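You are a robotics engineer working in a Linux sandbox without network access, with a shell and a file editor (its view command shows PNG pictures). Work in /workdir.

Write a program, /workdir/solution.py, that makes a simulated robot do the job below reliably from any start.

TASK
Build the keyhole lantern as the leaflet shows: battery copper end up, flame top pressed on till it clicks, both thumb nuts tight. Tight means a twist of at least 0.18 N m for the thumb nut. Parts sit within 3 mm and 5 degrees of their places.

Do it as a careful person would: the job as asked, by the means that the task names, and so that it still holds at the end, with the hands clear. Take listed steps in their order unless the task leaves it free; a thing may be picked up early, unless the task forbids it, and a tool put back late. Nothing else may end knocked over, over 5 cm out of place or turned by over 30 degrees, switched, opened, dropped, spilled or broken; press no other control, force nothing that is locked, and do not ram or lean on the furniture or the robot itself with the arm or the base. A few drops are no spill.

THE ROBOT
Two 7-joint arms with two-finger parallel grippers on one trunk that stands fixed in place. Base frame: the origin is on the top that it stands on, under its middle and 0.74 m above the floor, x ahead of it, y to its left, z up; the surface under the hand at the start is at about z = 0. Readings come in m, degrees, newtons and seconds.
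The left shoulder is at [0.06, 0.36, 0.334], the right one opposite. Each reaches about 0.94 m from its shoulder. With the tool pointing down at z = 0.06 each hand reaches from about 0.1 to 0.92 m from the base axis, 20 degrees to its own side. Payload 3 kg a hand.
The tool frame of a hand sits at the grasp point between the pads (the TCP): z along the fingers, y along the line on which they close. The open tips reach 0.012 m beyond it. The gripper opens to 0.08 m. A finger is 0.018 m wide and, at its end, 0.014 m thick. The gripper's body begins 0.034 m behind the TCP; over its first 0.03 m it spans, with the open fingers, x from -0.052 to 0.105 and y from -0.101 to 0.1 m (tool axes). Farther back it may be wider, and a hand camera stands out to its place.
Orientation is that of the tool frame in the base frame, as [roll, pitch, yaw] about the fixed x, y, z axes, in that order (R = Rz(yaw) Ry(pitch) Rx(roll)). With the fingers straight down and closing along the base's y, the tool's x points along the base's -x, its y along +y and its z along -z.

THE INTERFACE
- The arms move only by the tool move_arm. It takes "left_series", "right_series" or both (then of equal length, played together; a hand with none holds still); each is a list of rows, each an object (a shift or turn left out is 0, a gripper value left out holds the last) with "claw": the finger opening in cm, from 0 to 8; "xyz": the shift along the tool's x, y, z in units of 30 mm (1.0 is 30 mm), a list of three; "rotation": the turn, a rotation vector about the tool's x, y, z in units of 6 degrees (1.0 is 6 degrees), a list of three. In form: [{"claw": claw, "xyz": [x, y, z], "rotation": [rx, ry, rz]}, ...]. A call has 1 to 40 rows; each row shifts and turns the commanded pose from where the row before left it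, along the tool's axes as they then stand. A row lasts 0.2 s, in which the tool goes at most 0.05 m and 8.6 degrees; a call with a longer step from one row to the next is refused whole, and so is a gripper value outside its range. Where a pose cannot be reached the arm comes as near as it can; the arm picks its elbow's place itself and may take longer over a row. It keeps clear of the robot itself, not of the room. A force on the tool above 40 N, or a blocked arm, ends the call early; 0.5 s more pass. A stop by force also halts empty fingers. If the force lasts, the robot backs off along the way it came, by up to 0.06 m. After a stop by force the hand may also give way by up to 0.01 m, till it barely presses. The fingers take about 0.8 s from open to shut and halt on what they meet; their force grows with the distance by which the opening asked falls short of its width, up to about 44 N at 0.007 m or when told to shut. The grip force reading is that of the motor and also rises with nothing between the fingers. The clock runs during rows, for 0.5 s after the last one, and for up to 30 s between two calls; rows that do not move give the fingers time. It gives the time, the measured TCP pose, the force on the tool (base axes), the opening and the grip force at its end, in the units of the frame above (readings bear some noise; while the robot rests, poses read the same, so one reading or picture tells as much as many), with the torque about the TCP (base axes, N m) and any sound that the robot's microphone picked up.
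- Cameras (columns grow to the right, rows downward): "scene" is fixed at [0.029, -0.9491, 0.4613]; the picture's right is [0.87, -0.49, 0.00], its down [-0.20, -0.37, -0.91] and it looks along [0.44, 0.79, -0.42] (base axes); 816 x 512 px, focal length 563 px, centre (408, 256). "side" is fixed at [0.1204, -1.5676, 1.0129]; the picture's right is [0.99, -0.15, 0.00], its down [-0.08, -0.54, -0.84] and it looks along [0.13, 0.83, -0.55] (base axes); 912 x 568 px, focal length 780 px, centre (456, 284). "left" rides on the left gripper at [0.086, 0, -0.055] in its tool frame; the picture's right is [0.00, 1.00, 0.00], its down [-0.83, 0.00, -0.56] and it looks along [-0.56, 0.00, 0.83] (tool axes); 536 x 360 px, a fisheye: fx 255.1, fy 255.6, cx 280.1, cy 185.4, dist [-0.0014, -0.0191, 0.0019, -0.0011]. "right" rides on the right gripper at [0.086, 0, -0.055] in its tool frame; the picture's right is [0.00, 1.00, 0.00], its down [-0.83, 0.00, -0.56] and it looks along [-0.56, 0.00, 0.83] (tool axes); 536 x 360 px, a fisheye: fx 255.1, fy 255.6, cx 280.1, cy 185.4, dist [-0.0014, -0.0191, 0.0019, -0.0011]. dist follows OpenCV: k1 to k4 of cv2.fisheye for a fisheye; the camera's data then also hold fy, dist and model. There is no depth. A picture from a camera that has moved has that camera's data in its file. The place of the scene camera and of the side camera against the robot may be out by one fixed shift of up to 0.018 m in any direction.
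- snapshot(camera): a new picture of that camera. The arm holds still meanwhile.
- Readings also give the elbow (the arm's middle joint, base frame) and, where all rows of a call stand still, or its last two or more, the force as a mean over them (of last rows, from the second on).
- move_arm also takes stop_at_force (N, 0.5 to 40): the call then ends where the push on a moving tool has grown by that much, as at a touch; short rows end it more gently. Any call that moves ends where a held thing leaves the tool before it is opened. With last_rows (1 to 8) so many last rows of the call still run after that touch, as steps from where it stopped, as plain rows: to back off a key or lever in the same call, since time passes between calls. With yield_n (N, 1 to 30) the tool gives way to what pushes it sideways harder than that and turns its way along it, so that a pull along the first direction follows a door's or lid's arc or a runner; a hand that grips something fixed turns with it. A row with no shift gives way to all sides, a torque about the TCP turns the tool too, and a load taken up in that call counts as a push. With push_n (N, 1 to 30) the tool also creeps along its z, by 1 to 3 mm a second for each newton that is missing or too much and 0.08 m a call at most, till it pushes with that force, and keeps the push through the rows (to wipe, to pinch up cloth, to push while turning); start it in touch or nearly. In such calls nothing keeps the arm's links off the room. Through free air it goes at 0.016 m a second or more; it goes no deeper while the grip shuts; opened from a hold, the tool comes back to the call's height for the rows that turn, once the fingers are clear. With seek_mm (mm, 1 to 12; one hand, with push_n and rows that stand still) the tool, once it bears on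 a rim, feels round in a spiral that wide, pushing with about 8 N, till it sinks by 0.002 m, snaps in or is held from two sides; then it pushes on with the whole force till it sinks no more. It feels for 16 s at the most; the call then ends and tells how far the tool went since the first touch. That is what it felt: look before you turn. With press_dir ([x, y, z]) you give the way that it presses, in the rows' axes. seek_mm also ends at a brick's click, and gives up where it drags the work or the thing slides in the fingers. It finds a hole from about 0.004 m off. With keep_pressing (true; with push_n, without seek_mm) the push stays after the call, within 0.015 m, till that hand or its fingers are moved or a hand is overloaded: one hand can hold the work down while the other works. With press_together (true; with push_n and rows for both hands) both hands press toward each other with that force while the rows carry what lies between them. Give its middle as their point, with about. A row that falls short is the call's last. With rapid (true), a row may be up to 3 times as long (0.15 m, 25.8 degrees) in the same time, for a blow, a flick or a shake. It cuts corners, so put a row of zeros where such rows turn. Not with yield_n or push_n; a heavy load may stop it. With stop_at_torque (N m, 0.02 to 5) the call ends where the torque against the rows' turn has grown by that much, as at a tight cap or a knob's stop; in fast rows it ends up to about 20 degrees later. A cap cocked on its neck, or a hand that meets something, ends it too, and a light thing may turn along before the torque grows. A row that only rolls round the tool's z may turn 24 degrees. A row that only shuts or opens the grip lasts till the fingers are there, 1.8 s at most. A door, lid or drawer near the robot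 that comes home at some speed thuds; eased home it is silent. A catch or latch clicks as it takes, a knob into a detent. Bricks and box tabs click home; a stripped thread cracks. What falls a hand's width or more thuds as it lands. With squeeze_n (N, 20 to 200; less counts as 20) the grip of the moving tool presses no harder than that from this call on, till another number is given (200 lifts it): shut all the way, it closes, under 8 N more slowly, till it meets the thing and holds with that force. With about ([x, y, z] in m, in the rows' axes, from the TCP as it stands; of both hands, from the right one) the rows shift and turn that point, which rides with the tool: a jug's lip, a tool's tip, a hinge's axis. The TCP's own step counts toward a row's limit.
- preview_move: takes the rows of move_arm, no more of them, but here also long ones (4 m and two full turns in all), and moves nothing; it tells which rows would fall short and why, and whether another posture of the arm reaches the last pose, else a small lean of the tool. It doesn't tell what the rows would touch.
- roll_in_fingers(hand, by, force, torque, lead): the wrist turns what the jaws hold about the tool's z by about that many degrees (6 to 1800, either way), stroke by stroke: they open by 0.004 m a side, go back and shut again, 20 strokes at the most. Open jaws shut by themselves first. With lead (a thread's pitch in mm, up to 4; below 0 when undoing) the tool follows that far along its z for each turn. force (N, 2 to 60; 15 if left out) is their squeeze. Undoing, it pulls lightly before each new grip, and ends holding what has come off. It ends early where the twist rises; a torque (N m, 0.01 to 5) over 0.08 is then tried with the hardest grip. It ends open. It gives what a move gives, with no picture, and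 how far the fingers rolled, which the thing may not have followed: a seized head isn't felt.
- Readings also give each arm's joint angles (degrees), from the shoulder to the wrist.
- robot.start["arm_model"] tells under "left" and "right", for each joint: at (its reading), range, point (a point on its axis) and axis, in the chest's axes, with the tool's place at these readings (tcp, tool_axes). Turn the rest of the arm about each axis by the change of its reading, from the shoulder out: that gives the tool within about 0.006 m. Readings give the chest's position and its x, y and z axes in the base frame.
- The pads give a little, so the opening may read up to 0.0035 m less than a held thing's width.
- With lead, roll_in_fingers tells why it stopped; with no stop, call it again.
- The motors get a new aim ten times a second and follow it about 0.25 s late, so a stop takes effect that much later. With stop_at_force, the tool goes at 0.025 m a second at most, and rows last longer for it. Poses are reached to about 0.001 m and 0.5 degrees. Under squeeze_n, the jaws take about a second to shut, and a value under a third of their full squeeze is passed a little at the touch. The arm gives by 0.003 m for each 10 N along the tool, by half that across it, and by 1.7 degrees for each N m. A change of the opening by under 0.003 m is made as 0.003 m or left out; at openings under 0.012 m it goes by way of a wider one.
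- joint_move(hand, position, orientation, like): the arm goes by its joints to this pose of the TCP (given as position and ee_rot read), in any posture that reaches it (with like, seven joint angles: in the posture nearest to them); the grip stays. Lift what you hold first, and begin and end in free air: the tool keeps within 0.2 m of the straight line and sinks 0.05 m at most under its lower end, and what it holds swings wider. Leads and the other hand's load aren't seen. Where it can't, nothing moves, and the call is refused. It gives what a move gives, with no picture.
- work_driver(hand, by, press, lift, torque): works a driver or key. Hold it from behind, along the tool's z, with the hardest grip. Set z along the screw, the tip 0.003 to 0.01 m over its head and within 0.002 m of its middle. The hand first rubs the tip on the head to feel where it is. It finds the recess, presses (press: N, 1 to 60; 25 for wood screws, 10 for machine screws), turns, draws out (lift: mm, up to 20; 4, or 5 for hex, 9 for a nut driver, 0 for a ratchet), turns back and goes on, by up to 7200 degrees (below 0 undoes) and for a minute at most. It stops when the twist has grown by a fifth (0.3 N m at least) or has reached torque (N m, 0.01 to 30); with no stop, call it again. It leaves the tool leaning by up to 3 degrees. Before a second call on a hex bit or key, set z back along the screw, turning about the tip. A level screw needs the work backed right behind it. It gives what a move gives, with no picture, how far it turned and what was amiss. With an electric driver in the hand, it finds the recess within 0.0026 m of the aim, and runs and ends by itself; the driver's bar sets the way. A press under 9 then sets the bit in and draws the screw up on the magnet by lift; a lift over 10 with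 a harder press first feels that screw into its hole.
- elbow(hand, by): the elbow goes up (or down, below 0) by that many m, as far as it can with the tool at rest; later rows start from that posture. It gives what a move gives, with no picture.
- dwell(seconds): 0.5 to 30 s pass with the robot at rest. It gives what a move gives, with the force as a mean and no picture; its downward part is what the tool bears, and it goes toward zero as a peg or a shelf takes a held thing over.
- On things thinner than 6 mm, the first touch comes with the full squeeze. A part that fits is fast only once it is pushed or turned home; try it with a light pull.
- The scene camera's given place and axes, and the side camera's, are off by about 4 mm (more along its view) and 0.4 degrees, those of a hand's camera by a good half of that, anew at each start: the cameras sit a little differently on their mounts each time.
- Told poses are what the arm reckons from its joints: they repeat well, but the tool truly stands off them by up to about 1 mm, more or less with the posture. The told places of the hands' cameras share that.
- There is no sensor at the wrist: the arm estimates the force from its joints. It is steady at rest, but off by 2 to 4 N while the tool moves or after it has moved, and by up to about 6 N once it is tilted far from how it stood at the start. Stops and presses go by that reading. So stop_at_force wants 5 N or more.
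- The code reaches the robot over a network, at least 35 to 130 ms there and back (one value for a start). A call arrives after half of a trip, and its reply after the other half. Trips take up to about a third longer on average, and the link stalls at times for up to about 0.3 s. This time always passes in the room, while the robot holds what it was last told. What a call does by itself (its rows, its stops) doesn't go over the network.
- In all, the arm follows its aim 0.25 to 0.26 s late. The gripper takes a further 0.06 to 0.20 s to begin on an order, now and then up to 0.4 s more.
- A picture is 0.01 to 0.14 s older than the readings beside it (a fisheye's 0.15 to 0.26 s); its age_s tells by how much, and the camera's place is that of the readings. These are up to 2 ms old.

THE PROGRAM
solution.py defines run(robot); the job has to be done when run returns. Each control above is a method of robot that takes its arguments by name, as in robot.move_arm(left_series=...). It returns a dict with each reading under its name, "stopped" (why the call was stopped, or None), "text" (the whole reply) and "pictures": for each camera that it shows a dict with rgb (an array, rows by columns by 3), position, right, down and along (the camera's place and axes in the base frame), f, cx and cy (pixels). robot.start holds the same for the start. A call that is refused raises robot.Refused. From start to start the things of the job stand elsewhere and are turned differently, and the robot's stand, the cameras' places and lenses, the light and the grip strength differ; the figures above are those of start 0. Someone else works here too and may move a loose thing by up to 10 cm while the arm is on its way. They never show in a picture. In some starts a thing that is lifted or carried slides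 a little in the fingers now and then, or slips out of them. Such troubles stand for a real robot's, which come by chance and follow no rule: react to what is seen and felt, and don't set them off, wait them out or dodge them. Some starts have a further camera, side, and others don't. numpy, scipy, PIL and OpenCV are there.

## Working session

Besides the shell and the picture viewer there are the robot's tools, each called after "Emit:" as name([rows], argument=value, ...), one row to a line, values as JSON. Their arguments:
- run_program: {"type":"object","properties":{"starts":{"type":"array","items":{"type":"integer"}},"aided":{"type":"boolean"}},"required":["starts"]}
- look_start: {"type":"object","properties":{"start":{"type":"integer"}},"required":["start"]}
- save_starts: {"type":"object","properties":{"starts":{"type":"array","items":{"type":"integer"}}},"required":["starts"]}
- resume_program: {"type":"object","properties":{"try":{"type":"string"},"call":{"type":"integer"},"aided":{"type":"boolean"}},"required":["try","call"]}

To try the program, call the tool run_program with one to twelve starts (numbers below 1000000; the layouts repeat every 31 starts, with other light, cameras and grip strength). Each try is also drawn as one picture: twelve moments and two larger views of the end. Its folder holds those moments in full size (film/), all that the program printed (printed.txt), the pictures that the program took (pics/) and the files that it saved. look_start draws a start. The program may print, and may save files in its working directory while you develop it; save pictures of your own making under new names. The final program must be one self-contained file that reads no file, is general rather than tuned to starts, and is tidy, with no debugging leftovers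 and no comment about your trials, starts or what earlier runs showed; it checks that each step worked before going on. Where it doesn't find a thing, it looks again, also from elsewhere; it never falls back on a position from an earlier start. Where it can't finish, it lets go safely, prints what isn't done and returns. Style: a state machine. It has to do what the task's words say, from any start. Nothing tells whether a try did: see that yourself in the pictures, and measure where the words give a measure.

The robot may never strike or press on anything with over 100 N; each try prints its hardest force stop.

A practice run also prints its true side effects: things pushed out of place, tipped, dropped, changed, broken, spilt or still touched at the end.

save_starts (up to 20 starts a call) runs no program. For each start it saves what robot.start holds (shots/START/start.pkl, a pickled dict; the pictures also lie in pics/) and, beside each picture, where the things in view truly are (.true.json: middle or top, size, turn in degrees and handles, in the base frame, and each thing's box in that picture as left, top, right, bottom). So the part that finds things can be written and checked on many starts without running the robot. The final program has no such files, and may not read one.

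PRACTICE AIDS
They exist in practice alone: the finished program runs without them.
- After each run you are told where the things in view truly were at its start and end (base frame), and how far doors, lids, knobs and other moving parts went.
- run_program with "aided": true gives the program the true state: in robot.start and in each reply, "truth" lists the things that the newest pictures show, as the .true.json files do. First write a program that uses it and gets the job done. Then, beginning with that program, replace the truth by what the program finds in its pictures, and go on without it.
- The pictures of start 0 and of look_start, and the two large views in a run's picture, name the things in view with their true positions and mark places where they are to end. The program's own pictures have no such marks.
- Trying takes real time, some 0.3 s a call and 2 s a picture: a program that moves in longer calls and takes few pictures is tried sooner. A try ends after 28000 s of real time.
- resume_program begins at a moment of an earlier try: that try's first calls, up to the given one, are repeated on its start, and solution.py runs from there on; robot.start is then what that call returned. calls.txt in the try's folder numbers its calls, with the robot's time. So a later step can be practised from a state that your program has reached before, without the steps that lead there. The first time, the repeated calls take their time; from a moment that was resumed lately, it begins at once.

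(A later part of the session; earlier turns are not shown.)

```bash
cd /workdir; for s in 48 30 18 26; do echo == $s; grep ' Q ' runs/045_start$s/log.txt | cut -d' ' -f3- | awk '{ $1=""; print }' | cut -c1-110 | head -42 | awk 'NR<=5 || NR%2==0 || NR>25'; done
```

```text
== 48
 stroke 0.72 -0.19 19.7 -52.0 0.181 [0.172, 0.189]
 open -0.01 -52.0 0.181 [0.172, 0.189]
 fine 0.44 0 0.0 20.2 0.0246 -56.0 0.181 [0.172, 0.189]
 fine 0.44 1 -0.01 19.6 0.0246 -61.0 0.181 [0.172, 0.189]
 fine 0.44 2 0.02 20.5 0.0246 -66.0 0.181 [0.172, 0.189]
 fine 0.44 3 -0.03 19.9 0.0246 -71.0 0.181 [0.172, 0.189]
 fine 0.44 5 -0.15 20.3 0.0246 -81.0 0.181 [0.172, 0.189]
 fine 0.44 7 -0.03 20.2 0.0246 -91.0 0.181 [0.172, 0.189]
 fine 0.44 9 0.03 20.2 0.0246 -101.0 0.181 [0.172, 0.189]
 fine 0.44 11 -0.07 19.7 0.0246 -111.0 0.181 [0.172, 0.189]
 fine 0.44 13 0.04 20.1 0.0246 -121.0 0.181 [0.172, 0.189]
 fine 0.44 15 0.05 20.2 0.0246 -131.0 0.18 [0.172, 0.189]
 fine 0.44 17 0.21 19.8 0.0246 -141.0 0.18 [0.172, 0.189]
 fine 0.44 19 0.17 20.3 0.0246 -150.0 0.18 [0.172, 0.189]
 fine 0.17 0 0.13 19.6 0.025 -150.0 0.18 [0.172, 0.189]
 fine 0.17 2 0.02 20.0 0.0246 -155.0 0.18 [0.172, 0.189]
 fine 0.17 3 0.18 19.9 0.0246 -159.0 0.18 [0.172, 0.189]
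 fine 0.17 4 0.23 19.8 0.0246 -163.0 0.18 [0.172, 0.189]
 fine 0.17 5 0.17 20.1 0.025 -164.0 0.18 [0.172, 0.189]
 fine 0.17 6 0.25 20.1 0.0252 -164.0 0.18 [0.172, 0.189]
 fine 0.17 7 0.14 20.3 0.0252 -164.0 0.18 [0.172, 0.189]
 fine 0.17 8 0.1 19.8 0.0252 -164.0 0.18 [0.172, 0.189]
 fine 0.17 9 -0.08 19.8 0.0248 -164.0 0.18 [0.172, 0.189]
 fine 0.17 10 0.06 20.1 0.0246 -164.0 0.18 [0.172, 0.189]
 fine 0.17 11 0.18 20.2 0.025 -164.0 0.18 [0.172, 0.189]
 fine 0.17 12 0.12 19.8 0.0252 -164.0 0.18 [0.172, 0.189]
 fine 0.17 13 0.05 20.0 0.0252 -164.0 0.18 [0.172, 0.189]
 fine 0.17 14 0.01 20.3 0.0252 -164.0 0.18 [0.172, 0.189]
 fine 0.17 15 -0.09 19.5 0.0248 -164.0 0.18 [0.172, 0.189]
 fine 0.17 16 0.24 20.0 0.0246 -164.0 0.18 [0.172, 0.189]
 fine 0.17 17 0.28 20.4 0.025 -164.0 0.18 [0.172, 0.189]
 fine 0.17 18 0.24 20.6 0.0252 -164.0 0.18 [0.172, 0.189]
== 30
 stroke 0.72 -0.01 22.7 42.0 0.181 [0.172, 0.189]
 open 0.02 42.0 0.181 [0.172, 0.189]
 fine 0.44 0 0.02 23.2 0.0245 37.0 0.181 [0.172, 0.189]
 fine 0.44 1 0.11 23.3 0.0245 32.0 0.181 [0.172, 0.189]
 fine 0.44 2 0.02 23.0 0.0245 27.0 0.181 [0.172, 0.189]
 fine 0.44 3 0.04 23.1 0.0245 22.0 0.181 [0.172, 0.189]
 fine 0.44 5 0.16 22.4 0.0245 12.0 0.181 [0.172, 0.189]
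 fine 0.44 7 0.03 22.7 0.0245 2.0 0.181 [0.172, 0.189]
 fine 0.44 9 0.09 22.9 0.0245 -8.0 0.181 [0.172, 0.189]
 fine 0.44 11 0.07 22.8 0.0245 -18.0 0.181 [0.172, 0.189]
 fine 0.44 13 -0.03 23.1 0.0245 -28.0 0.181 [0.172, 0.189]
 fine 0.44 15 0.1 22.8 0.0245 -38.0 0.18 [0.172, 0.189]
 fine 0.44 17 0.27 24.0 0.0245 -48.0 0.18 [0.172, 0.189]
 fine 0.44 19 0.29 23.1 0.0245 -58.0 0.18 [0.172, 0.189]
 fine 0.17 0 -0.04 22.9 0.0248 -58.0 0.18 [0.172, 0.189]
 fine 0.17 2 0.19 23.1 0.0245 -62.0 0.18 [0.172, 0.189]
 fine 0.17 3 0.35 23.5 0.0245 -66.0 0.181 [0.172, 0.189]
 fine 0.17 4 0.24 22.6 0.0248 -68.0 0.181 [0.172, 0.189]
 fine 0.17 5 0.3 23.0 0.0251 -68.0 0.181 [0.172, 0.189]
 fine 0.17 6 0.24 22.9 0.0251 -68.0 0.181 [0.172, 0.189]
 fine 0.17 7 0.18 22.6 0.0251 -68.0 0.181 [0.172, 0.189]
 fine 0.17 8 0.04 22.8 0.0248 -68.0 0.181 [0.172, 0.189]
 fine 0.17 9 0.26 23.1 0.0245 -68.0 0.181 [0.172, 0.189]
 fine 0.17 10 0.28 23.2 0.0248 -68.0 0.181 [0.172, 0.19]
 fine 0.17 11 0.2 22.9 0.0251 -68.0 0.181 [0.172, 0.189]
 fine 0.17 12 0.08 22.8 0.0251 -68.0 0.181 [0.172, 0.189]
 fine 0.17 13 0.16 23.0 0.0251 -68.0 0.18 [0.172, 0.189]
 fine 0.17 14 0.04 22.9 0.0248 -68.0 0.18 [0.172, 0.189]
 fine 0.17 15 0.21 23.2 0.0245 -68.0 0.181 [0.172, 0.189]
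 fine 0.17 16 0.32 22.8 0.0248 -68.0 0.18 [0.172, 0.189]
 fine 0.17 17 0.26 23.3 0.0251 -68.0 0.181 [0.172, 0.189]
 fine 0.17 18 0.17 23.0 0.0251 -68.0 0.181 [0.172, 0.189]
== 18
 stroke 0.72 0.15 35.4 105.0 0.009 [0.0, 0.017]
 open 0.1 105.0 0.009 [0.0, 0.017]
 fine 0.44 0 -0.13 35.4 0.0243 105.0 0.009 [0.0, 0.017]
 fine 0.44 1 -0.13 35.6 0.0243 105.0 0.009 [0.0, 0.017]
 fine 0.44 2 0.01 34.3 0.0243 105.0 0.009 [0.0, 0.017]
 fine 0.44 3 0.05 34.7 0.0243 105.0 0.009 [0.0, 0.017]
 fine 0.44 5 -0.06 35.3 0.0243 105.0 0.009 [0.0, 0.017]
 fine 0.44 7 -0.05 34.7 0.0243 105.0 0.009 [0.0, 0.017]
 fine 0.44 9 0.01 34.7 0.0243 105.0 0.009 [0.0, 0.017]
 fine 0.44 11 0.06 34.9 0.0243 105.0 0.009 [0.0, 0.017]
 fine 0.44 13 0.11 35.7 0.0243 105.0 0.009 [0.0, 0.017]
 fine 0.44 15 -0.01 35.3 0.0243 105.0 0.009 [0.0, 0.017]
 fine 0.44 17 0.17 35.3 0.0243 105.0 0.009 [0.0, 0.017]
 fine 0.44 19 0.28 34.8 0.0243 105.0 0.009 [0.0, 0.017]
 fine 0.17 0 0.15 34.8 0.0245 105.0 0.009 [0.0, 0.017]
 fine 0.17 2 0.28 35.2 0.0243 105.0 0.009 [0.0, 0.017]
 fine 0.17 3 0.33 35.3 0.0243 105.0 0.009 [0.0, 0.017]
 fine 0.17 4 0.44 34.8 0.0243 105.0 0.009 [0.0, 0.017]
 fine 0.17 5 0.45 34.7 0.0249 105.0 0.009 [0.0, 0.017]
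 fine 0.17 6 0.26 35.1 0.0251 105.0 0.009 [0.0, 0.017]
 fine 0.17 7 0.22 35.4 0.0249 105.0 0.009 [0.0, 0.017]
 fine 0.17 8 0.29 34.9 0.0247 105.0 0.009 [0.0, 0.017]
 fine 0.17 9 0.29 34.7 0.0243 105.0 0.009 [0.0, 0.017]
 fine 0.17 10 0.36 35.4 0.0243 105.0 0.009 [0.0, 0.017]
 fine 0.17 11 0.44 35.0 0.0249 105.0 0.009 [0.0, 0.017]
 fine 0.17 12 0.28 35.1 0.0249 105.0 0.009 [0.0, 0.017]
 fine 0.17 13 0.13 34.9 0.0249 105.0 0.009 [0.0, 0.017]
 fine 0.17 14 0.1 35.1 0.0247 105.0 0.009 [0.0, 0.017]
 fine 0.17 15 0.05 35.5 0.0243 105.0 0.009 [0.0, 0.017]
 fine 0.17 16 0.31 35.0 0.0243 105.0 0.009 [0.0, 0.017]
 fine 0.17 17 0.36 35.1 0.0249 105.0 0.009 [0.0, 0.017]
 fine 0.17 18 0.24 35.2 0.0251 105.0 0.009 [0.0, 0.017]
== 26
 stroke 0.72 0.11 27.1 -31.0 0.009 [0.0, 0.017]
 open -0.02 -31.0 0.009 [0.0, 0.017]
 fine 0.44 0 0.1 26.2 0.0249 -31.0 0.009 [0.0, 0.017]
 fine 0.44 1 0.01 26.1 0.0249 -31.0 0.009 [0.0, 0.017]
 fine 0.44 2 0.0 26.8 0.0249 -31.0 0.009 [0.0, 0.017]
 fine 0.44 3 0.13 26.7 0.0249 -31.0 0.009 [0.0, 0.017]
 fine 0.44 5 0.05 25.7 0.0249 -31.0 0.009 [0.0, 0.017]
 fine 0.44 7 0.01 27.0 0.0249 -31.0 0.009 [0.0, 0.017]
 fine 0.44 9 0.18 26.2 0.0249 -31.0 0.009 [0.0, 0.017]
 fine 0.44 11 0.12 26.4 0.0249 -31.0 0.009 [0.0, 0.017]
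 fine 0.44 13 -0.01 26.5 0.0249 -31.0 0.009 [0.0, 0.017]
 fine 0.44 15 0.06 25.8 0.0249 -31.0 0.009 [0.0, 0.017]
 fine 0.44 17 0.12 26.4 0.0249 -31.0 0.009 [0.0, 0.017]
 fine 0.44 19 0.2 26.1 0.0249 -31.0 0.009 [0.0, 0.017]
 fine 0.17 0 0.21 29.4 0.0244 -31.0 0.009 [0.0, 0.017]
 fine 0.17 2 0.32 29.4 0.0244 -31.0 0.009 [0.0, 0.017]
 fine 0.17 3 0.31 28.0 0.0249 -31.0 0.009 [0.0, 0.017]
 fine 0.17 4 0.15 28.8 0.0249 -31.0 0.009 [0.0, 0.017]
 fine 0.17 5 0.27 28.5 0.0252 -31.0 0.009 [0.0, 0.017]
 fine 0.17 6 0.14 28.1 0.0249 -31.0 0.009 [0.0, 0.017]
 fine 0.17 7 0.03 26.1 0.0244 -31.0 0.009 [0.0, 0.017]
 fine 0.17 8 0.17 26.4 0.0244 -31.0 0.009 [0.0, 0.017]
 fine 0.17 9 0.25 27.7 0.0249 -31.0 0.009 [0.0, 0.017]
 fine 0.17 10 0.1 28.0 0.0249 -31.0 0.009 [0.0, 0.017]
 fine 0.17 11 0.06 28.4 0.0252 -31.0 0.009 [0.0, 0.017]
 fine 0.17 12 -0.07 27.6 0.0249 -31.0 0.009 [0.0, 0.017]
 fine 0.17 13 -0.1 26.2 0.0244 -31.0 0.009 [0.0, 0.017]
 fine 0.17 14 0.23 26.2 0.0244 -31.0 0.009 [0.0, 0.017]
 fine 0.17 15 0.31 27.4 0.0249 -31.0 0.009 [0.0, 0.017]
 fine 0.17 16 0.17 28.5 0.0249 -31.0 0.009 [0.0, 0.017]
 fine 0.17 17 0.05 28.5 0.0249 -31.0 0.009 [0.0, 0.017]
 fine 0.17 18 0.15 27.7 0.0249 -31.0 0.009 [0.0, 0.017]
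```

```bash
cd /workdir && for s in 48 30 18 26; do echo == $s; grep -E ' Q (wrench|stroke)' runs/045_start$s/log.txt | cut -d' ' -f4- | cut -c1-60 | paste -sd'|' ; done; grep -E "plan |TROUBLE|stance|inspected" runs/043_start48/log.txt | head -20
```

```text
== 48
stroke 0.72 -0.19 19.7 -52.0 0.181 [0.172, 0.189]|stroke -0.39 0.04 20.0 -164.0 0.181 [0.172, 0.189]|stroke -0.67 0.01 19.2 -164.0 0.18 [0.172, 0.189]|wrench 0.2 True -164.0 0.18 [0.172, 0.189]|wrench 0.2 True -164.0 0.18 [0.172, 0.189]|wrench 0.25 True -164.0 0.18 [0.172, 0.189]|wrench 0.3 False -164.0 0.18 [0.172, 0.189]|stroke 0.72 0.14 19.0 -163.0 0.18 [0.172, 0.189]|stroke 0.44 0.17 20.4 -163.0 0.18 [0.172, 0.189]|stroke 0.17 0.32 20.3 -164.0 0.18 [0.172, 0.189]|stroke -0.11 0.21 20.4 -163.0 0.18 [0.172, 0.189]|stroke -0.39 0.1 20.0 -164.0 0.18 [0.172, 0.189]|stroke -0.67 0.36 20.0 -164.0 0.18 [0.172, 0.189]|wrench 0.2 True -164.0 0.18 [0.172, 0.189]|wrench 0.2 True -164.0 0.18 [0.172, 0.189]|wrench 0.25 True -164.0 0.18 [0.172, 0.189]|wrench 0.3 False -164.0 0.18 [0.172, 0.189]
== 30
stroke 0.72 -0.01 22.7 42.0 0.181 [0.172, 0.189]|stroke -0.39 -0.07 22.6 -68.0 0.18 [0.172, 0.189]|stroke -0.67 0.15 23.0 -68.0 0.18 [0.172, 0.189]|wrench 0.2 True -68.0 0.18 [0.172, 0.189]|wrench 0.2 True -68.0 0.18 [0.172, 0.189]|wrench 0.25 False -68.0 0.18 [0.172, 0.189]|wrench 0.3 False -68.0 0.18 [0.172, 0.189]|stroke 0.72 0.04 22.9 -68.0 0.181 [0.173, 0.19]|stroke 0.44 0.1 23.2 -68.0 0.18 [0.172, 0.189]|stroke 0.17 0.17 23.1 -68.0 0.18 [0.172, 0.189]|stroke -0.11 0.26 22.6 -68.0 0.18 [0.172, 0.189]|stroke -0.39 0.11 23.1 -68.0 0.18 [0.172, 0.189]|stroke -0.67 0.14 22.7 -68.0 0.18 [0.172, 0.189]|wrench 0.2 True -68.0 0.18 [0.172, 0.189]|wrench 0.2 True -68.0 0.18 [0.172, 0.189]|wrench 0.25 True -68.0 0.18 [0.172, 0.189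]|wrench 0.3 False -68.0 0.18 [0.172, 0.189]
== 18
stroke 0.72 0.15 35.4 105.0 0.009 [0.0, 0.017]|stroke -0.39 0.15 35.2 105.0 0.009 [0.0, 0.017]|stroke -0.67 0.12 35.2 105.0 0.009 [0.0, 0.017]|wrench 0.2 True 105.0 0.009 [0.0, 0.017]|wrench 0.2 True 105.0 0.009 [0.0, 0.017]|wrench 0.25 True 105.0 0.009 [0.0, 0.017]|wrench 0.3 True 105.0 0.009 [0.0, 0.017]|stroke 0.72 -0.12 35.0 -98.0 0.181 [0.172, 0.189]|stroke 0.44 -0.01 34.9 161.0 0.18 [0.172, 0.189]|stroke 0.17 0.02 34.9 151.0 0.18 [0.172, 0.189]|stroke -0.11 -0.06 35.0 151.0 0.18 [0.172, 0.189]|stroke -0.39 -0.11 35.0 152.0 0.18 [0.172, 0.189]|stroke -0.67 -0.06 34.6 152.0 0.18 [0.172, 0.189]|wrench 0.2 True 155.0 0.18 [0.172, 0.189]|wrench 0.2 True 157.0 0.18 [0.172, 0.189]|wrench 0.25 True 152.0 0.18 [0.172, 0.189]|wrench 0.3 True 151.0 0.18 [0.172, 0.189]
== 26
stroke 0.72 0.11 27.1 -31.0 0.009 [0.0, 0.017]|stroke -0.39 -0.1 26.4 -31.0 0.009 [0.0, 0.017]|stroke -0.67 0.03 22.8 -31.0 0.009 [0.0, 0.017]|wrench 0.2 True -31.0 0.009 [0.0, 0.017]|wrench 0.2 True -31.0 0.009 [0.0, 0.017]|wrench 0.25 True -31.0 0.009 [0.0, 0.017]|wrench 0.3 False -31.0 0.009 [0.0, 0.017]|stroke 0.72 0.12 29.7 148.0 0.181 [0.172, 0.189]|stroke 0.44 -0.04 28.0 60.0 0.181 [0.172, 0.189]|stroke 0.17 0.23 26.7 43.0 0.181 [0.172, 0.189]|stroke -0.11 0.17 28.0 43.0 0.18 [0.172, 0.189]|stroke -0.39 0.34 26.7 43.0 0.18 [0.172, 0.189]|stroke -0.67 0.2 27.3 43.0 0.18 [0.172, 0.189]|wrench 0.2 True 44.0 0.18 [0.172, 0.189]|wrench 0.2 True 43.0 0.18 [0.172, 0.189]|wrench 0.25 True 43.0 0.18 [0.172, 0.189]|wrench 0.3 True 43.0 0.18 [0.172, 0.189]
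[42 54s] plan dish right (464.2,-348.3,17.5) yaw -180.0 lean 180.0 4.9
[48 91s] TROUBLE the dish is not where it was
[89 142s] plan dish right (462.3,-445.4,17.3) yaw -172.5 lean 180.0 4.9
[119 206s] plan candle body right (187.2,-34.9,32.7) yaw -52.5 lean 180.0 1.0
[148 248s] plan battery right (209.6,-396.4,16.2) yaw 164.8 lean 135.0 17.5
[174 315s] plan battery right (479.6,-398.9,46.3) yaw -82.5 lean 180.0 1.9
[203 359s] plan flame top right (337.0,-419.7,17.0) yaw -15.0 lean 165.0 2.1
[233 407s] plan amber tube left (275.9,-205.8,84.7) yaw 45.0 lean 180.0 0.7
[266 462s] plan post 1 right (418.2,309.3,141.4) yaw 7.5 lean 180.0 0.9
[299 516s] plan handle right (461.7,65.7,49.9) yaw -74.9 lean 163.5 4.4
[325 556s] plan post 2 left (409.9,369.0,141.6) yaw -82.9 lean 180.0 0.7
[339 578s] TROUBLE stopped in row 4 (left hand): the held thing left the tool; the commanded pose is now the measured one
[375 623s] plan post 2 left (409.4,368.9,141.8) yaw -83.4 lean 180.0 0.7
[406 677s] plan post 3 right (338.7,298.5,143.4) yaw -82.0 lean 165.0 1.9
[423 705s] TROUBLE stopped in row 4 (right hand): the held thing left the tool; the commanded pose is now the measured one
[462 756s] plan post 3 right (339.0,299.1,143.5) yaw -81.6 lean 165.0 1.9
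[491 805s] plan post 4 left (330.6,358.0,143.2) yaw 7.6 lean 165.0 2.1
[523 852s] plan panel 1 right (368.1,222.5,123.5) yaw -82.1 lean 180.0 1.2
[557 905s] plan panel 2 right (326.6,217.1,125.1) yaw -82.6 lean 172.5 1.5
[586 943s] plan panel 3 right (409.9,228.3,123.3) yaw -82.4 lean 180.0 1.2
```

```bash
cd /workdir && cat dev/pics.py; sed -n '/\[174 /,/\[203 /p' runs/043_start48/log.txt | cut -c1-150
```

```text
exec(open('/workdir/dev/looks.py').read())
recs=pickle.load(open(f'{sys.argv[1]}/looks.pkl','rb'))
fs=glob.glob(sys.argv[1]+'/pics/*t.png'); pos=np.array([json.load(open(f.replace('.png','.json')))['position'] for f in fs])
ims=[]
for c in map(int,sys.argv[2:]):
    r=min(recs,key=lambda r:abs(r['call']-c)); f=fs[np.abs(pos-r['told'][:3,3]).sum(1).argmin()]
    im=np.clip(cv2.imread(f)*1.3,0,255).astype(np.uint8); cv2.putText(im,f"{r['call']} {r['state']}",(4,16),0,0.6,(0,255,255)); ims.append(im)
if len(ims)%2: ims.append(ims[0]*0)
cv2.imwrite('/tmp/o.png',np.vstack([np.hstack(ims[i:i+2]) for i in range(0,len(ims),2)]))
[174 315s] CHOOSE battery
[174 315s] plan battery right (479.6,-398.9,46.3) yaw -82.5 lean 180.0 1.9
[174 315s] APPROACH battery
[175 326s]    route 1 0.9
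[180 331s]    located [-1.14  0.03 -0.46 -0.   -0.   -0.  ] 0.81 
[180 331s] GRASP battery
[184 335s]    located [ 0.39  0.13  0.18 -0.   -0.    0.  ] 0.77 
[186 337s]    width 0.0134 19.6 [-0.7 -1.1  3.4]
[186 337s]    gripped [-0.14  0.12  0.42  0.1   0.19  0.  ] 
[187 340s] CARRY battery
[187 340s]    place (308.5,35.1,78.0) yaw -46.6 lean 179.8 1.5
[187 340s]    route 1 1.1
[189 342s] ALIGN battery
[192 345s]    held 0.71 0.71 [ 0.01  0.38 -0.  ]
[192 345s]    sighted 
[192 345s]    drift [0.21 0.12 0.25] [ 0.03  0.01 -0.04] [array([ 0. , -0.1,  0. ,  0. ,  0. ,  0. ])]
[196 349s]    held 0.67 0.68 [ 0.    0.39 -0.  ]
[196 349s]    sighted 
[196 349s]    drift [0.2  0.1  0.24] [ 0.03 -0.   -0.03] [array([ 0.,  0.,  0., -0., -0., -0.])]
[197 351s] INSERT battery
[198 353s]    inserted 0 7.3 6.4 [-0.53  0.16 -7.28 -0.2  -0.16  0.08] 
[198 353s] RELEASE battery
[200 356s] CHECK battery
[202 357s]    drift [0.18 0.19 0.1 ] [-0.01  0.03 -0.01] []
[202 357s]    else 0.53 0.78 [-1.49  0.23 -0.33  0.2   3.11 -0.02]
[202 357s]    checked [ 0.6   0.1   0.    0.    0.02 -0.  ] 0.78 
[203 359s] CHOOSE battery
```

```bash
cd /workdir && python3 dev/pics.py runs/043_start48 154 180 196 202
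```

```text
(no output)
```

View /tmp/o.png

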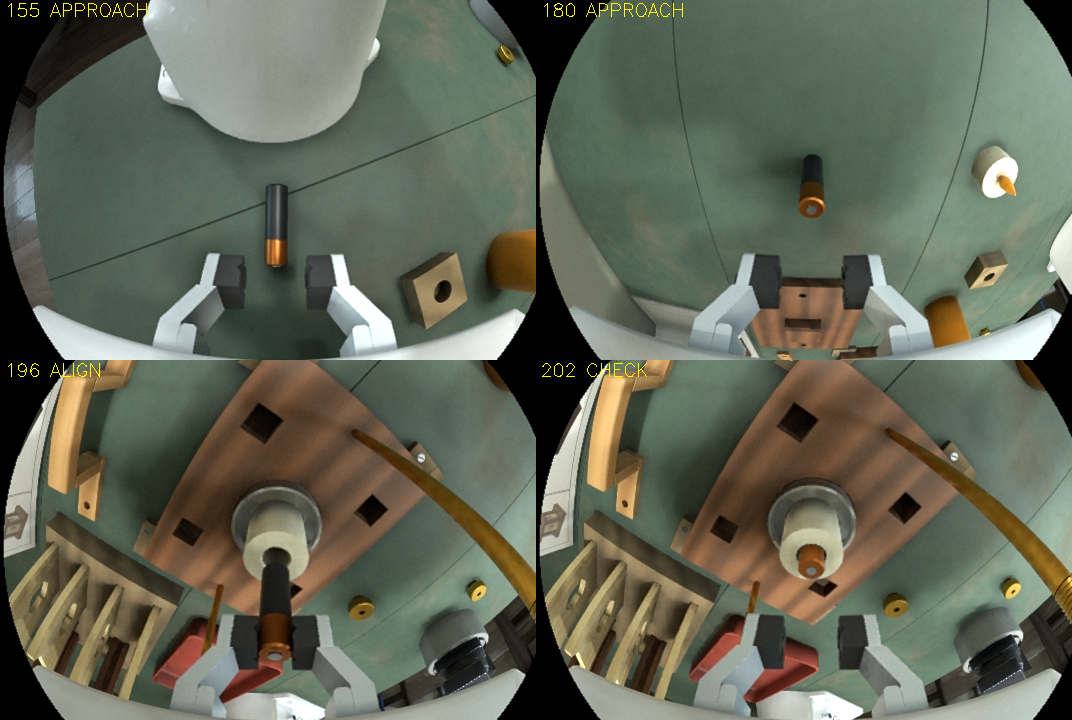

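```bash
cd /workdir && cat src/60_planning.py
```

```text
# ---------------------------------------------------------------- ways for the arms

LIMIT = 60.0        # the most that a way may cost for being crowded
CRUISE = 0.24       # how high the lowest point of hand and load travels
FRONT = 0.16        # how far before the stand the hands travel
STEEPEST = 61.0     # how far the fingers may lean from the upright
LENS = shift(0.0856, 0.0, -0.0546)
NO_LOAD = np.zeros((0, 3))
SHY = 22.0          # how many millimetres the arms keep from the robot of their own accord
TRUNK = (Thing(Shape(drum(22 + 2 * SHY, (60, 1000))), shift(0.015) @ turn('y', -13)),
         Thing(Shape(*(drum(132 + 2 * SHY, (0, 300), x=60, y=side * 360) for side in SIDES)), np.eye(4)))


def crowding(gap, comfort):
    """A cost that is 1 at the comfortable gap and grows fast below it."""
    return (comfort / np.maximum(gap, 1e-5)) ** 2


@dataclass
class Visit:
    """A way down to a tool pose: from a gate high up, along the fingers to a knee, and from there straight down."""
    gate: np.ndarray
    knee: np.ndarray
    tool: np.ndarray
    twist: float = 0.0      # how far the hand turns to either side when it is there
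    drawback: float = 0.0   # what it costs apart from crowding
    posture: np.ndarray = None
    cost: float = np.inf

    @classmethod
    def to(cls, tool, load, straight, twist=0.0, drawback=0.0):
        knee = raised(tool, straight)
        rise = max(CRUISE - transform(knee, np.vstack([load, [0, 0, 0.012]]))[:, 2].min(), 0.0)
        x, y = -tool[:2, 2] * min(rise, 0.15)
        if knee[0, 3] + x < FRONT:
            x, y = FRONT - knee[0, 3], 0.0
        return cls(shift(x, y, rise) @ knee, knee, tool, twist, drawback)

    @property
    def stages(self):
        return [self.gate, self.knee, self.tool, *(self.tool @ turn('z', side * self.twist) for side in SIDES if self.twist)]


class Room:
    """What one arm has to keep clear of, with the other in a given posture."""

    def __init__(self, world, arm, other, other_posture):
        self.arm, self.chain = arm, arm.chain
        self.fixtures = [world.stand, *TRUNK, *world.walls]
        self.cloud = np.vstack([-UP, *(thing.points() for thing in world.things[1:])])
        self.tree = cKDTree(self.cloud)
        self.other_balls = other.chain.balls(other_posture)[0], other.chain.ball_radii + SHY * MM
        self.picks = {}     # the best visit for each grasp that has been weighed

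    def wide_gaps(self, joints, tools, points):
        """For each posture, the room that the arm and the tool's points have from the fixtures and the robot."""
        links, balls, radii = self.chain.ball_links, self.chain.balls(joints), self.chain.ball_radii
        moving, trunk = (links >= 3) & (links < 7), links <= 2
        centres = np.concatenate([balls[:, moving], points @ tools[:, :3, :3].transpose(0, 2, 1) + tools[:, None, :3, 3]], axis=1)
        sizes = np.concatenate([radii[moving], np.zeros(len(points))])
        outer = np.concatenate([links[moving] == 6, np.ones(len(points), bool)])
        gaps = np.min([fixture.gap(centres.reshape(-1, 3)) for fixture in self.fixtures], axis=0).reshape(len(tools), -1)
        others, other_radii = self.other_balls
        gaps = np.minimum(gaps, (np.linalg.norm(centres[:, :, None] - others, axis=-1) - other_radii).min(axis=-1))
        own = np.linalg.norm(centres[:, outer, None] - balls[:, None, trunk], axis=-1) - radii[trunk]
        gaps[:, outer] = np.minimum(gaps[:, outer], own.min(axis=-1))
        arm = np.minimum(self.tree.query(balls[:, moving], distance_upper_bound=0.2)[0], balls[:, moving, 2]) - radii[moving]
        return np.minimum((gaps - sizes).min(axis=1), arm.min(axis=1))

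    def hand_cost(self, tool, opening):
        """How crowded the fingers and the rest of the hand are by the things on the bench."""
        hand = hand_shape(opening)
        points = transform(inverse(tool), self.cloud[self.cloud[:, 2] > tool[2, 3] - 0.04])
        points = points[hand.bounds.gap(points) < 0.02]
        gaps = np.array([solid.gap(points).min(initial=0.05) for solid in hand.solids])
        height = transform(tool, hand.hull[hand.hull[:, 2] < -0.03])[:, 2].min()
        return crowding(gaps[:FINGER_SOLIDS].min(), 3 * MM) + crowding(min(gaps[FINGER_SOLIDS:].min(), height), 5 * MM)

    def arm_costs(self, stages, opening):
        """For each run of tool poses: the posture at its start, and how crowded and cramped the arm gets on the way."""
        starts, reached = self.chain.postures(stages[:, 0])
        joints, costs, hull = starts, np.zeros(len(stages)), hand_shape(opening).hull
        for tools in stages.swapaxes(0, 1):
            joints, there = self.chain.solve(tools, joints, rounds=7)
            reached &= there
            costs = np.maximum(costs, crowding(self.wide_gaps(joints, tools, hull), 20 * MM) + crowding(self.chain.slack(joints), 10.0))
        return starts, np.where(reached, costs, np.inf)

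    def best_visit(self, visits, opening, load, limit=LIMIT):
        """The least crowded of the visits, with its posture and cost filled in."""
        best, hull = Visit(None, None, None), hand_shape(opening).hull
        visits = [visit for visit in visits if visit.drawback < limit and not self.arm.is_barred(visit.tool)]
        if not visits:
            return best
        gates, costs = self.arm_costs(np.array([visit.stages for visit in visits]), opening)
        costs += [visit.drawback for visit in visits]
        for index in np.argsort(costs):
            if costs[index] < min(best.cost, limit):
                visit = visits[index]
                cost = costs[index] + self.hand_cost(visit.tool, opening)
                if cost < min(best.cost, limit) and lean(visit.tool) < 175:
                    cost = max(cost, *(costs[index] + self.hand_cost(raised(visit.tool, up), opening) for up in (0.02, 0.04, 0.06)))
                    swept = np.vstack([transform(tool, np.vstack([load, hull])) for tool in glide(visit.knee, visit.gate, 0.02)])
                    cost += crowding(self.tree.query(swept, distance_upper_bound=0.1)[0].min(), 10 * MM)
                    cost += crowding(min(fixture.gap(swept).min() for fixture in self.fixtures), 5 * MM)
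                if cost < min(best.cost, limit):
                    best = replace(visit, posture=gates[index], cost=cost)
        return best

    def route_cost(self, postures, points):
        joints = np.vstack([np.linspace(before, after, 2 + int(np.abs(after - before).max() / 4))
                            for before, after in zip(postures, postures[1:])])
        tools = self.chain.tools(joints)
        swept = np.vstack([transform(tool, points) for tool in tools])
        low = min(self.tree.query(swept, distance_upper_bound=0.1)[0].min(), swept[:, 2].min() - 0.1)
        effort = np.abs(np.diff(postures, axis=0)).max(axis=1).sum() / 200 + 0.3 * len(postures)
        return effort + crowding(low, 30 * MM) + crowding(self.wide_gaps(joints, tools, points).min(), 30 * MM)

    def legs(self, start, end):
        """The joints' way from start to end, cut up till the tool keeps near a straight line on each leg."""
        places = self.chain.tools(np.linspace(start, end, 9))[:, :3, 3]
        bulge = np.linalg.norm(places - np.linspace(places[0], places[-1], 9), axis=1).max()
        if bulge < 0.09 and places[:, 2].min() > min(places[0, 2], places[-1, 2]) - 0.025:
            return [end]
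        return self.legs(start, (start + end) / 2) + self.legs((start + end) / 2, end)

    def route(self, start, end, points):
        """The postures by which the arm gets from start to end through free air."""
        ends = np.array([start, end])
        lifted, _ = self.chain.solve(raised(self.chain.tools(ends), 0.12), ends)
        hubs = [shift(x, y * self.arm.outward, 0.48) @ hand_down(0) for x, y in ((0.34, 0.1), (0.33, 0.4))]
        hubs, _ = self.chain.postures(np.array(hubs))
        hubs[:, 6] = ends[:, 6].mean()
        options = [[start, *via, end] for via in ([], lifted[:1], lifted[1:], lifted, hubs[:1], hubs[1:])]
        options += [[start, lifted[0], hub, lifted[1], end] for hub in hubs]
        strays = np.random.default_rng(0).normal(ends.mean(axis=0), (25, 15, 25, 20, 30, 25, 30), (150, 7))
        options += [[start, stray, end] for stray in strays[self.chain.slack(strays) > 5]]
        costs = []
        for option in options:
            costs.append(self.route_cost(np.array(option), points))
            if min(costs) < max(3, len(costs) / 3):
                break
        dbg('   route', len(costs), round(min(costs), 1))
        if min(costs) > 100:
            raise Refusal('no free way for the arm')
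        postures = options[np.argmin(costs)]
        return [leg for pair in zip(postures, postures[1:]) for leg in self.legs(*pair)]


# ---------------------------------------------------------------- how to take a part to its place

@dataclass
class Grasp:
    """A way to hold a part."""
    cost: float
    options: list       # tool poses, each with the part's pose in the tool's frame once the fingers have closed
    widths: tuple       # the least and the most millimetres that may lie between the pads
    roll: np.ndarray = field(default_factory=lambda: np.eye(4))     # how the hand is turned against the part before that


@dataclass
class Plan:
    arm: Arm
    part: Thing
    goal: Step          # its step, or a stop on the bench on the way there
    seat: np.ndarray
    cost: float
    widths: tuple
    pick: Visit = None
    place: Visit = None
    reach: np.ndarray = None    # the tool's pose in the part's frame, before the fingers close
    grip: np.ndarray = None     # the part's pose in the tool's frame, once they have closed
    origin: np.ndarray = None   # where the part was taken up
    misses: int = 0             # how often it has not gone in, or not got tight
    threaded: bool = False      # whether it may have caught on its rod, so that the lantern would come along
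    thread: float = 0.0         # millimetres that it has yet to be screwed down
    mended: bool = False        # whether it has had a second go at its seat
    returning: bool = False     # whether it is on its way back to its origin

    def opening(self, margin):
        """The opening that leaves so many millimetres on each side of the part."""
        return min(OPEN, (max(self.widths) + 2 * margin) * MM)


def deepened(tool, part, hold):
    """The tool's pose with the fingertips past its grasp point, but clear of what the part lies on."""
    return raised(tool, max(tool[2, 3] - 12 * MM, transform(part.pose, part.shape.hull)[:, 2].min() + hold.clearance * MM) - tip_height(tool))


def grasps(part):
    """The proper ways to hold the part, upright ones first."""
    hold, twins, unturned = part.kind.holds[-1 if part.fallen else 0], part.kind.twins(part.pose), 90 * (lean(part.pose) > 110)
    slants = sorted(itertools.product(np.arange(-180, 180, 7.5), hold.rolls), key=lambda slant: np.hypot(slant[0], 4 * slant[1]))
    for (pitch, roll), (rank, height), facing in itertools.product(slants, enumerate(hold.heights), hold.facings):
        reach, options = hold.tool(height, facing, pitch), []
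        for twin in twins:
            tool = twin @ reach
            if abs(tool[2, 1]) < 0.12 and lean(tool) > 180 - STEEPEST:
                tool = deepened(tool, part, hold)
                options.append((tool @ turn(hold.axis, roll), inverse(tool) @ twin))
                slant = max(180 - lean(tool), abs(pitch) - unturned)
        if options:
            yield Grasp((slant / 20) ** 2 + (roll / 5) ** 2 + rank, options, (hold.width, hold.width + abs(roll) / 7), turn(hold.axis, roll))


def pinches(part):
    """Rough holds across any side of a round part that has fallen over, good only for getting it out of a tight place."""
    twin = min(part.kind.twins(part.pose), key=lambda twin: abs(twin[2, 1]))
    for pitch, skew in itertools.product(range(-30, 46, 15), range(0, 360, 30)):
        tool = deepened(shift(*part.kind.middle(twin)) @ hand_down(heading(twin[:3, 2]) + skew, pitch), part, part.kind.holds[0])
        across = transform(inverse(tool), part.points())[:, 1]
        tools = [shift(*unit(tool[:2, 0]) * aside * MM) @ tool @ shift(y=(across.min() + across.max()) / 2) for aside in (0, -4, 4)]
        if np.ptp(across) < OPEN - 8 * MM:
            yield Grasp(12 + 10 * (skew % 90 > 0) + (pitch / 20) ** 2, [(tool, inverse(tool) @ twin) for tool in tools],
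                        (12, round(np.ptp(across) / MM)))


def put_downs(goal, seat, grip):
    """The visits that would bring a part in the given grip to its seat."""
    load = transform(grip, goal.kind.shape.hull)
    tools = goal.poses(seat) @ inverse(grip)
    short = goal.short(tools[0])
    straight = (goal.depth + goal.hover) * MM + 0.02 - short
    if goal.twist:
        # The strokes clear the handle only with the camera along it, and the rod shows best from outside.
        return [Visit.to(raised(tool, short), load, straight, goal.twist, 2 - 2 * tool[:3, 0] @ seat[:3, 0]) for tool in tools
                if lean(tool) > 172 and abs(tool[:3, 1] @ seat[:3, 1]) > 0.997]
    steepest = 32 if goal.depth and goal.kind not in (POST, PANEL) else STEEPEST
    tools = [tool for tool in tools if abs(tool[2, 1]) < 0.15 and lean(tool) > 180 - steepest]
    return [Visit.to(raised(tool, short), load, straight, drawback=goal.drawback(tool @ grip)) for tool in tools]


def placing(room, plan, limit=LIMIT):
    """The best of the plan's put-downs."""
    load = transform(plan.grip, plan.part.shape.hull)
    return room.best_visit(put_downs(plan.goal, plan.seat, plan.grip), plan.opening(4), load, min(limit, LIMIT))


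def picking(room, plan, grasp):
    """The best visit for taking the plan's part up in that grasp."""
    part, (tool, grip) = plan.part, grasp.options[0]
    if (key := (part, grasp.widths, tool.tobytes())) not in room.picks:
        load, straight = transform(grip, part.shape.hull), np.clip(tool[2, 3] + 0.03, 0.06, 0.18)
        room.picks[key] = room.best_visit([Visit.to(tool, load, straight) for tool, _ in grasp.options], plan.opening(6), load)
    return room.picks[key]


def cheapest_plan(rooms, part, goal, seat, limit):
    """The best plan under the limit for taking the part to the seat; with no goal, only for taking it up."""
    best, rough = None, not part.kind.symmetry and 20 < lean(part.pose) < 160 and (not goal or goal.bearings)
    for grasp, room in itertools.product([*grasps(part), *(pinches(part) if rough else ())], rooms):
        if grasp.cost > limit or np.linalg.norm(part.pose[:3, 3] - room.chain.shoulder) > 0.92:
            continue
        plan = Plan(room.arm, part, goal, seat, grasp.cost, grasp.widths)
        plan.pick = picking(room, plan, grasp)
        plan.cost += plan.pick.cost
        if plan.cost < limit:
            plan.grip = next(grip for tool, grip in grasp.options if np.array_equal(tool, plan.pick.tool))
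            plan.reach = inverse(plan.grip) @ grasp.roll
            plan.cost += placing(room, plan, limit - plan.cost).cost if goal else 0.0
        if plan.cost < limit:
            best, limit = plan, plan.cost
    return best


class Planner:
    """Chooses the next part to move, the arm for it and the grasp."""

    DETOUR = 8.0        # the cost of standing a part on a clear spot on its way
    NEAR = 0.25         # how near things have to be to get in each other's way

    def __init__(self, world, arms):
        self.world, self.arms = world, arms

    def rooms(self, world):
        return [Room(world, arm, other, other.berth_posture) for arm, other in (self.arms, self.arms[::-1])]

    def clutter(self, part):
        """All that is on the bench but the part, as seen from above."""
        return cKDTree(np.vstack([thing.points()[:, :2] for thing in [*self.world.things, self.world.walls[1]] if thing is not part]))

    def clear_spots(self, part, shunned=()):
        """The places with most room around them, a few on each third of the bench, far from the shunned things."""
        spots = np.array([spot for spot in itertools.product(np.arange(0.18, 0.6, 0.02), np.arange(-0.58, 0.59, 0.02))
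                          if all(distance(shift(*spot), thing.pose) > self.NEAR for thing in shunned)]).reshape(-1, 2)
        reach = np.min([np.linalg.norm(spots - arm.chain.shoulder[:2], axis=1) for arm in self.arms], axis=0)
        inset = np.array([self.world.inset(shift(*spot)) for spot in spots])
        room, half = self.clutter(part).query(spots)[0], part.shape.bounds.half[:2]
        comfort = np.minimum(room - np.linalg.norm(half), 0.11) - 0.03 * np.linalg.norm(spots - part.pose[:2, 3], axis=1)
        comfort -= 0.12 * ((reach < 0.32) | (inset < 0.14))
        chosen = []
        for index in sorted(np.flatnonzero((room > half.min() + 0.02) & (reach > 0.28) & (inset > 0.08)), key=lambda index: -comfort[index]):
            spot = spots[index]
            neighbours = [other for other in chosen if round(other[1] / 0.4) == round(spot[1] / 0.4)]
            if len(neighbours) < 2 + (comfort[index] > 0) and all(np.linalg.norm(spot - other) > 0.09 for other in neighbours):
                chosen.append(spot)
        return [shift(*spot) for spot in chosen]

    @staticmethod
    def bearings(rooms, kind, spot):
        """The headings in which a part that lies on the spot is easy to grip aslant, as it has to be to stand it up."""
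        yaws, hold = np.arange(0, 360, 22.5), kind.lying(kind.tipped([90])[0]) @ kind.holds[-1].plain(pitch=45)
        tools = np.array([spot @ turn('z', yaw) @ hold for yaw in yaws])
        stages = np.array([Visit.to(tool, NO_LOAD, 0.06).stages for tool in tools])
        costs = np.min([room.arm_costs(stages, OPEN)[1] for room in rooms], axis=0)
        return yaws[costs + [rooms[0].hand_cost(raised(tool, 0.01), OPEN) for tool in tools] < 3].tolist()

    def stops(self, part, shunned=()):
        """The places where the part can be stood."""
        return self.clear_spots(part, shunned) if part.kind.stands else self.world.free_slots(part.kind)

    def stopover(self, rooms, part, spot, lying):
        """A stop on the bench or in the rack. A fallen part may be left lying, to be turned on with the next grip."""
        kind, sway = part.kind, part.kind.sway * part.fallen
        if not (lying or kind.stands):
            return Step(kind.name, kind, None, RACK_DEPTH, slack=6)
        aims, clutter = kind.leans if lying else [0], self.clutter(part)
        leans = [angle for angle in np.arange(-180, 180, 7.5) if any(abs(abs(angle) - aim) < sway + 1 for aim in aims)]
        stances = [turn('z', yaw) @ stance for stance in map(kind.lying, kind.tipped(leans)) for yaw in np.arange(0, 360, 7.5)]
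        stances = [stance for stance in stances
                   if clutter.query(transform(spot @ stance, part.shape.hull)[:, :2], distance_upper_bound=0.03)[0].min() > 0.025]
        bearings = self.bearings(rooms, kind, spot) if lying else ()
        return Step(kind.name, kind, None, 0, slack=15, stances=stances, bearings=bearings) if stances else None

    def detour(self, rooms, part, stops, limit):
        """The best plan for standing the part on one of the stops, or else for laying it so that the next grip can."""
        best, pick = None, cheapest_plan(rooms, part, None, None, limit)
        for lying, spots in enumerate([stops, self.clear_spots(part) if part.fallen else []]):
            for spot in spots:
                hopeful = pick and pick.cost + lying * trouble_left(turn('y', 90)) < limit
                if hopeful and (goal := self.stopover(rooms, part, spot, lying)):
                    if plan := cheapest_plan(rooms, part, goal, spot, limit):
                        best, limit = plan, plan.cost - 1.5
        return best

    def rescue(self, rooms, step):
        """A plan for moving out a part that has fallen on the lantern or that the step would shut in, if there is one."""
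        ahead = copy(self.world)
        ahead.built = {**self.world.built, step: Thing(step.kind.shape, self.world.seat(step))}
        later = self.rooms(ahead)
        for part in self.world.loose:
            if not self.world.is_movable(part) or distance(part.pose, ahead.base.pose) > self.NEAR:
                continue
            if self.world.is_over_base(part):
                if part.kind is step.kind and (plan := self.fetch(rooms, step, [part], LIMIT + trouble_left(part.pose))):
                    return plan
                limit = LIMIT
            elif part.kind is step.kind or cheapest_plan(later, part, None, None, 3.0):
                continue
            else:
                now = cheapest_plan(rooms, part, None, None, LIMIT)
                limit = now.cost + 10 if now and not cheapest_plan(later, part, None, None, now.cost + 3) else 0
            if limit and (plan := self.detour(rooms, part, self.stops(part, [ahead.base]), limit + 2 * trouble_left(part.pose))):
                return plan
        return None

    def errand(self, rooms, part, step, visits, opening):
        """The best plan for one of the visits with an empty hand."""
        found = [(room.best_visit(visits, opening, NO_LOAD), room.arm) for room in rooms]
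        visit, arm = min(found, key=lambda pair: pair[0].cost)
        plan = Plan(arm, part, step, self.world.seat(step), visit.cost, (step.kind.holds[0].width,) * 2,
                    place=visit, grip=step.kind.plain_grip)
        return plan if plan.cost < LIMIT else None

    def inspection(self, part, step):
        """The best plan for a close, slanting look at the part."""
        place, visits = part.kind.middle(part.pose), []
        for height, pitch, yaw in itertools.product((0.06, 0.12, 0.2), (0, 15, 30), range(0, 360, 20)):
            tool = shift(*place) @ hand_down(yaw, pitch) @ shift(z=-height - part.shape.bounds.half[2])
            if not any(thing.hides((tool @ LENS)[:3, 3], place[None], 4 * MM)[0] for thing in self.world.things if thing is not part):
                visits.append(Visit.to(tool, NO_LOAD, 0.02, drawback=60 * height))
        return self.errand(self.rooms(self.world), part, step, visits, OPEN)

    def fetch(self, rooms, step, parts, limit):
        """The best plan for bringing one of the parts to the step's seat, or to a spot from which it gets there more easily."""
        best, seat = None, self.world.seat(step)
        for part in parts:
            if plan := cheapest_plan(rooms, part, step, seat, limit):
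                best, limit = plan, plan.cost - 0.5
        for part in parts:
            if self.world.is_movable(part) and cheapest_plan(rooms, part, None, None, limit - self.DETOUR):
                onward, least = [], LIMIT
                for spot in self.stops(part):
                    if plan := cheapest_plan(rooms, replace(part, pose=spot), step, seat, least + 3):
                        onward, least = [*onward, plan], min(least, plan.cost)
                stops = [plan.part.pose for plan in onward if plan.cost < least + 3]
                if plan := self.detour(rooms, part, stops, limit - self.DETOUR - (least if best and best.goal is step else 0)):
                    best = replace(plan, cost=plan.cost + self.DETOUR)
                    limit = best.cost
        return best

    def make_way(self, rooms, step, parts, limit):
        """A plan for moving out a thing without which one of the parts could be had under the limit, if there is one."""
        def remoteness(thing):
            return min((distance(thing.pose, part.pose) for part in parts), default=np.inf)

        cleared = copy(self.world)
        for other in sorted(self.world.loose, key=remoteness):
            if self.world.is_movable(other) and 0 < remoteness(other) < self.NEAR:
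                cleared.loose = [thing for thing in cleared.loose if thing is not other]
                if self.fetch(self.rooms(cleared), step, parts, limit):
                    if plan := self.detour(rooms, other, self.stops(other, parts), limit):
                        return plan
        return None

    def next_plan(self, step):
        rooms = self.rooms(self.world)
        if step in self.world.built:
            visits = put_downs(step, self.world.seat(step), step.kind.plain_grip)
            return self.errand(rooms, self.world.built[step], step, visits, (step.kind.holds[0].width + 8) * MM)
        if plan := self.rescue(rooms, step):
            return plan
        parts = [thing for thing in self.world.loose if thing.kind is step.kind]
        allowance = min((trouble_left(part.pose) for part in parts), default=0.0)
        plan = self.fetch(rooms, step, parts, LIMIT + allowance)
        cost = plan.cost if plan else LIMIT + allowance
        if cost > 2 * (self.DETOUR + allowance):
            plan = self.make_way(rooms, step, parts, cost - self.DETOUR / 2) or plan
        return plan
```

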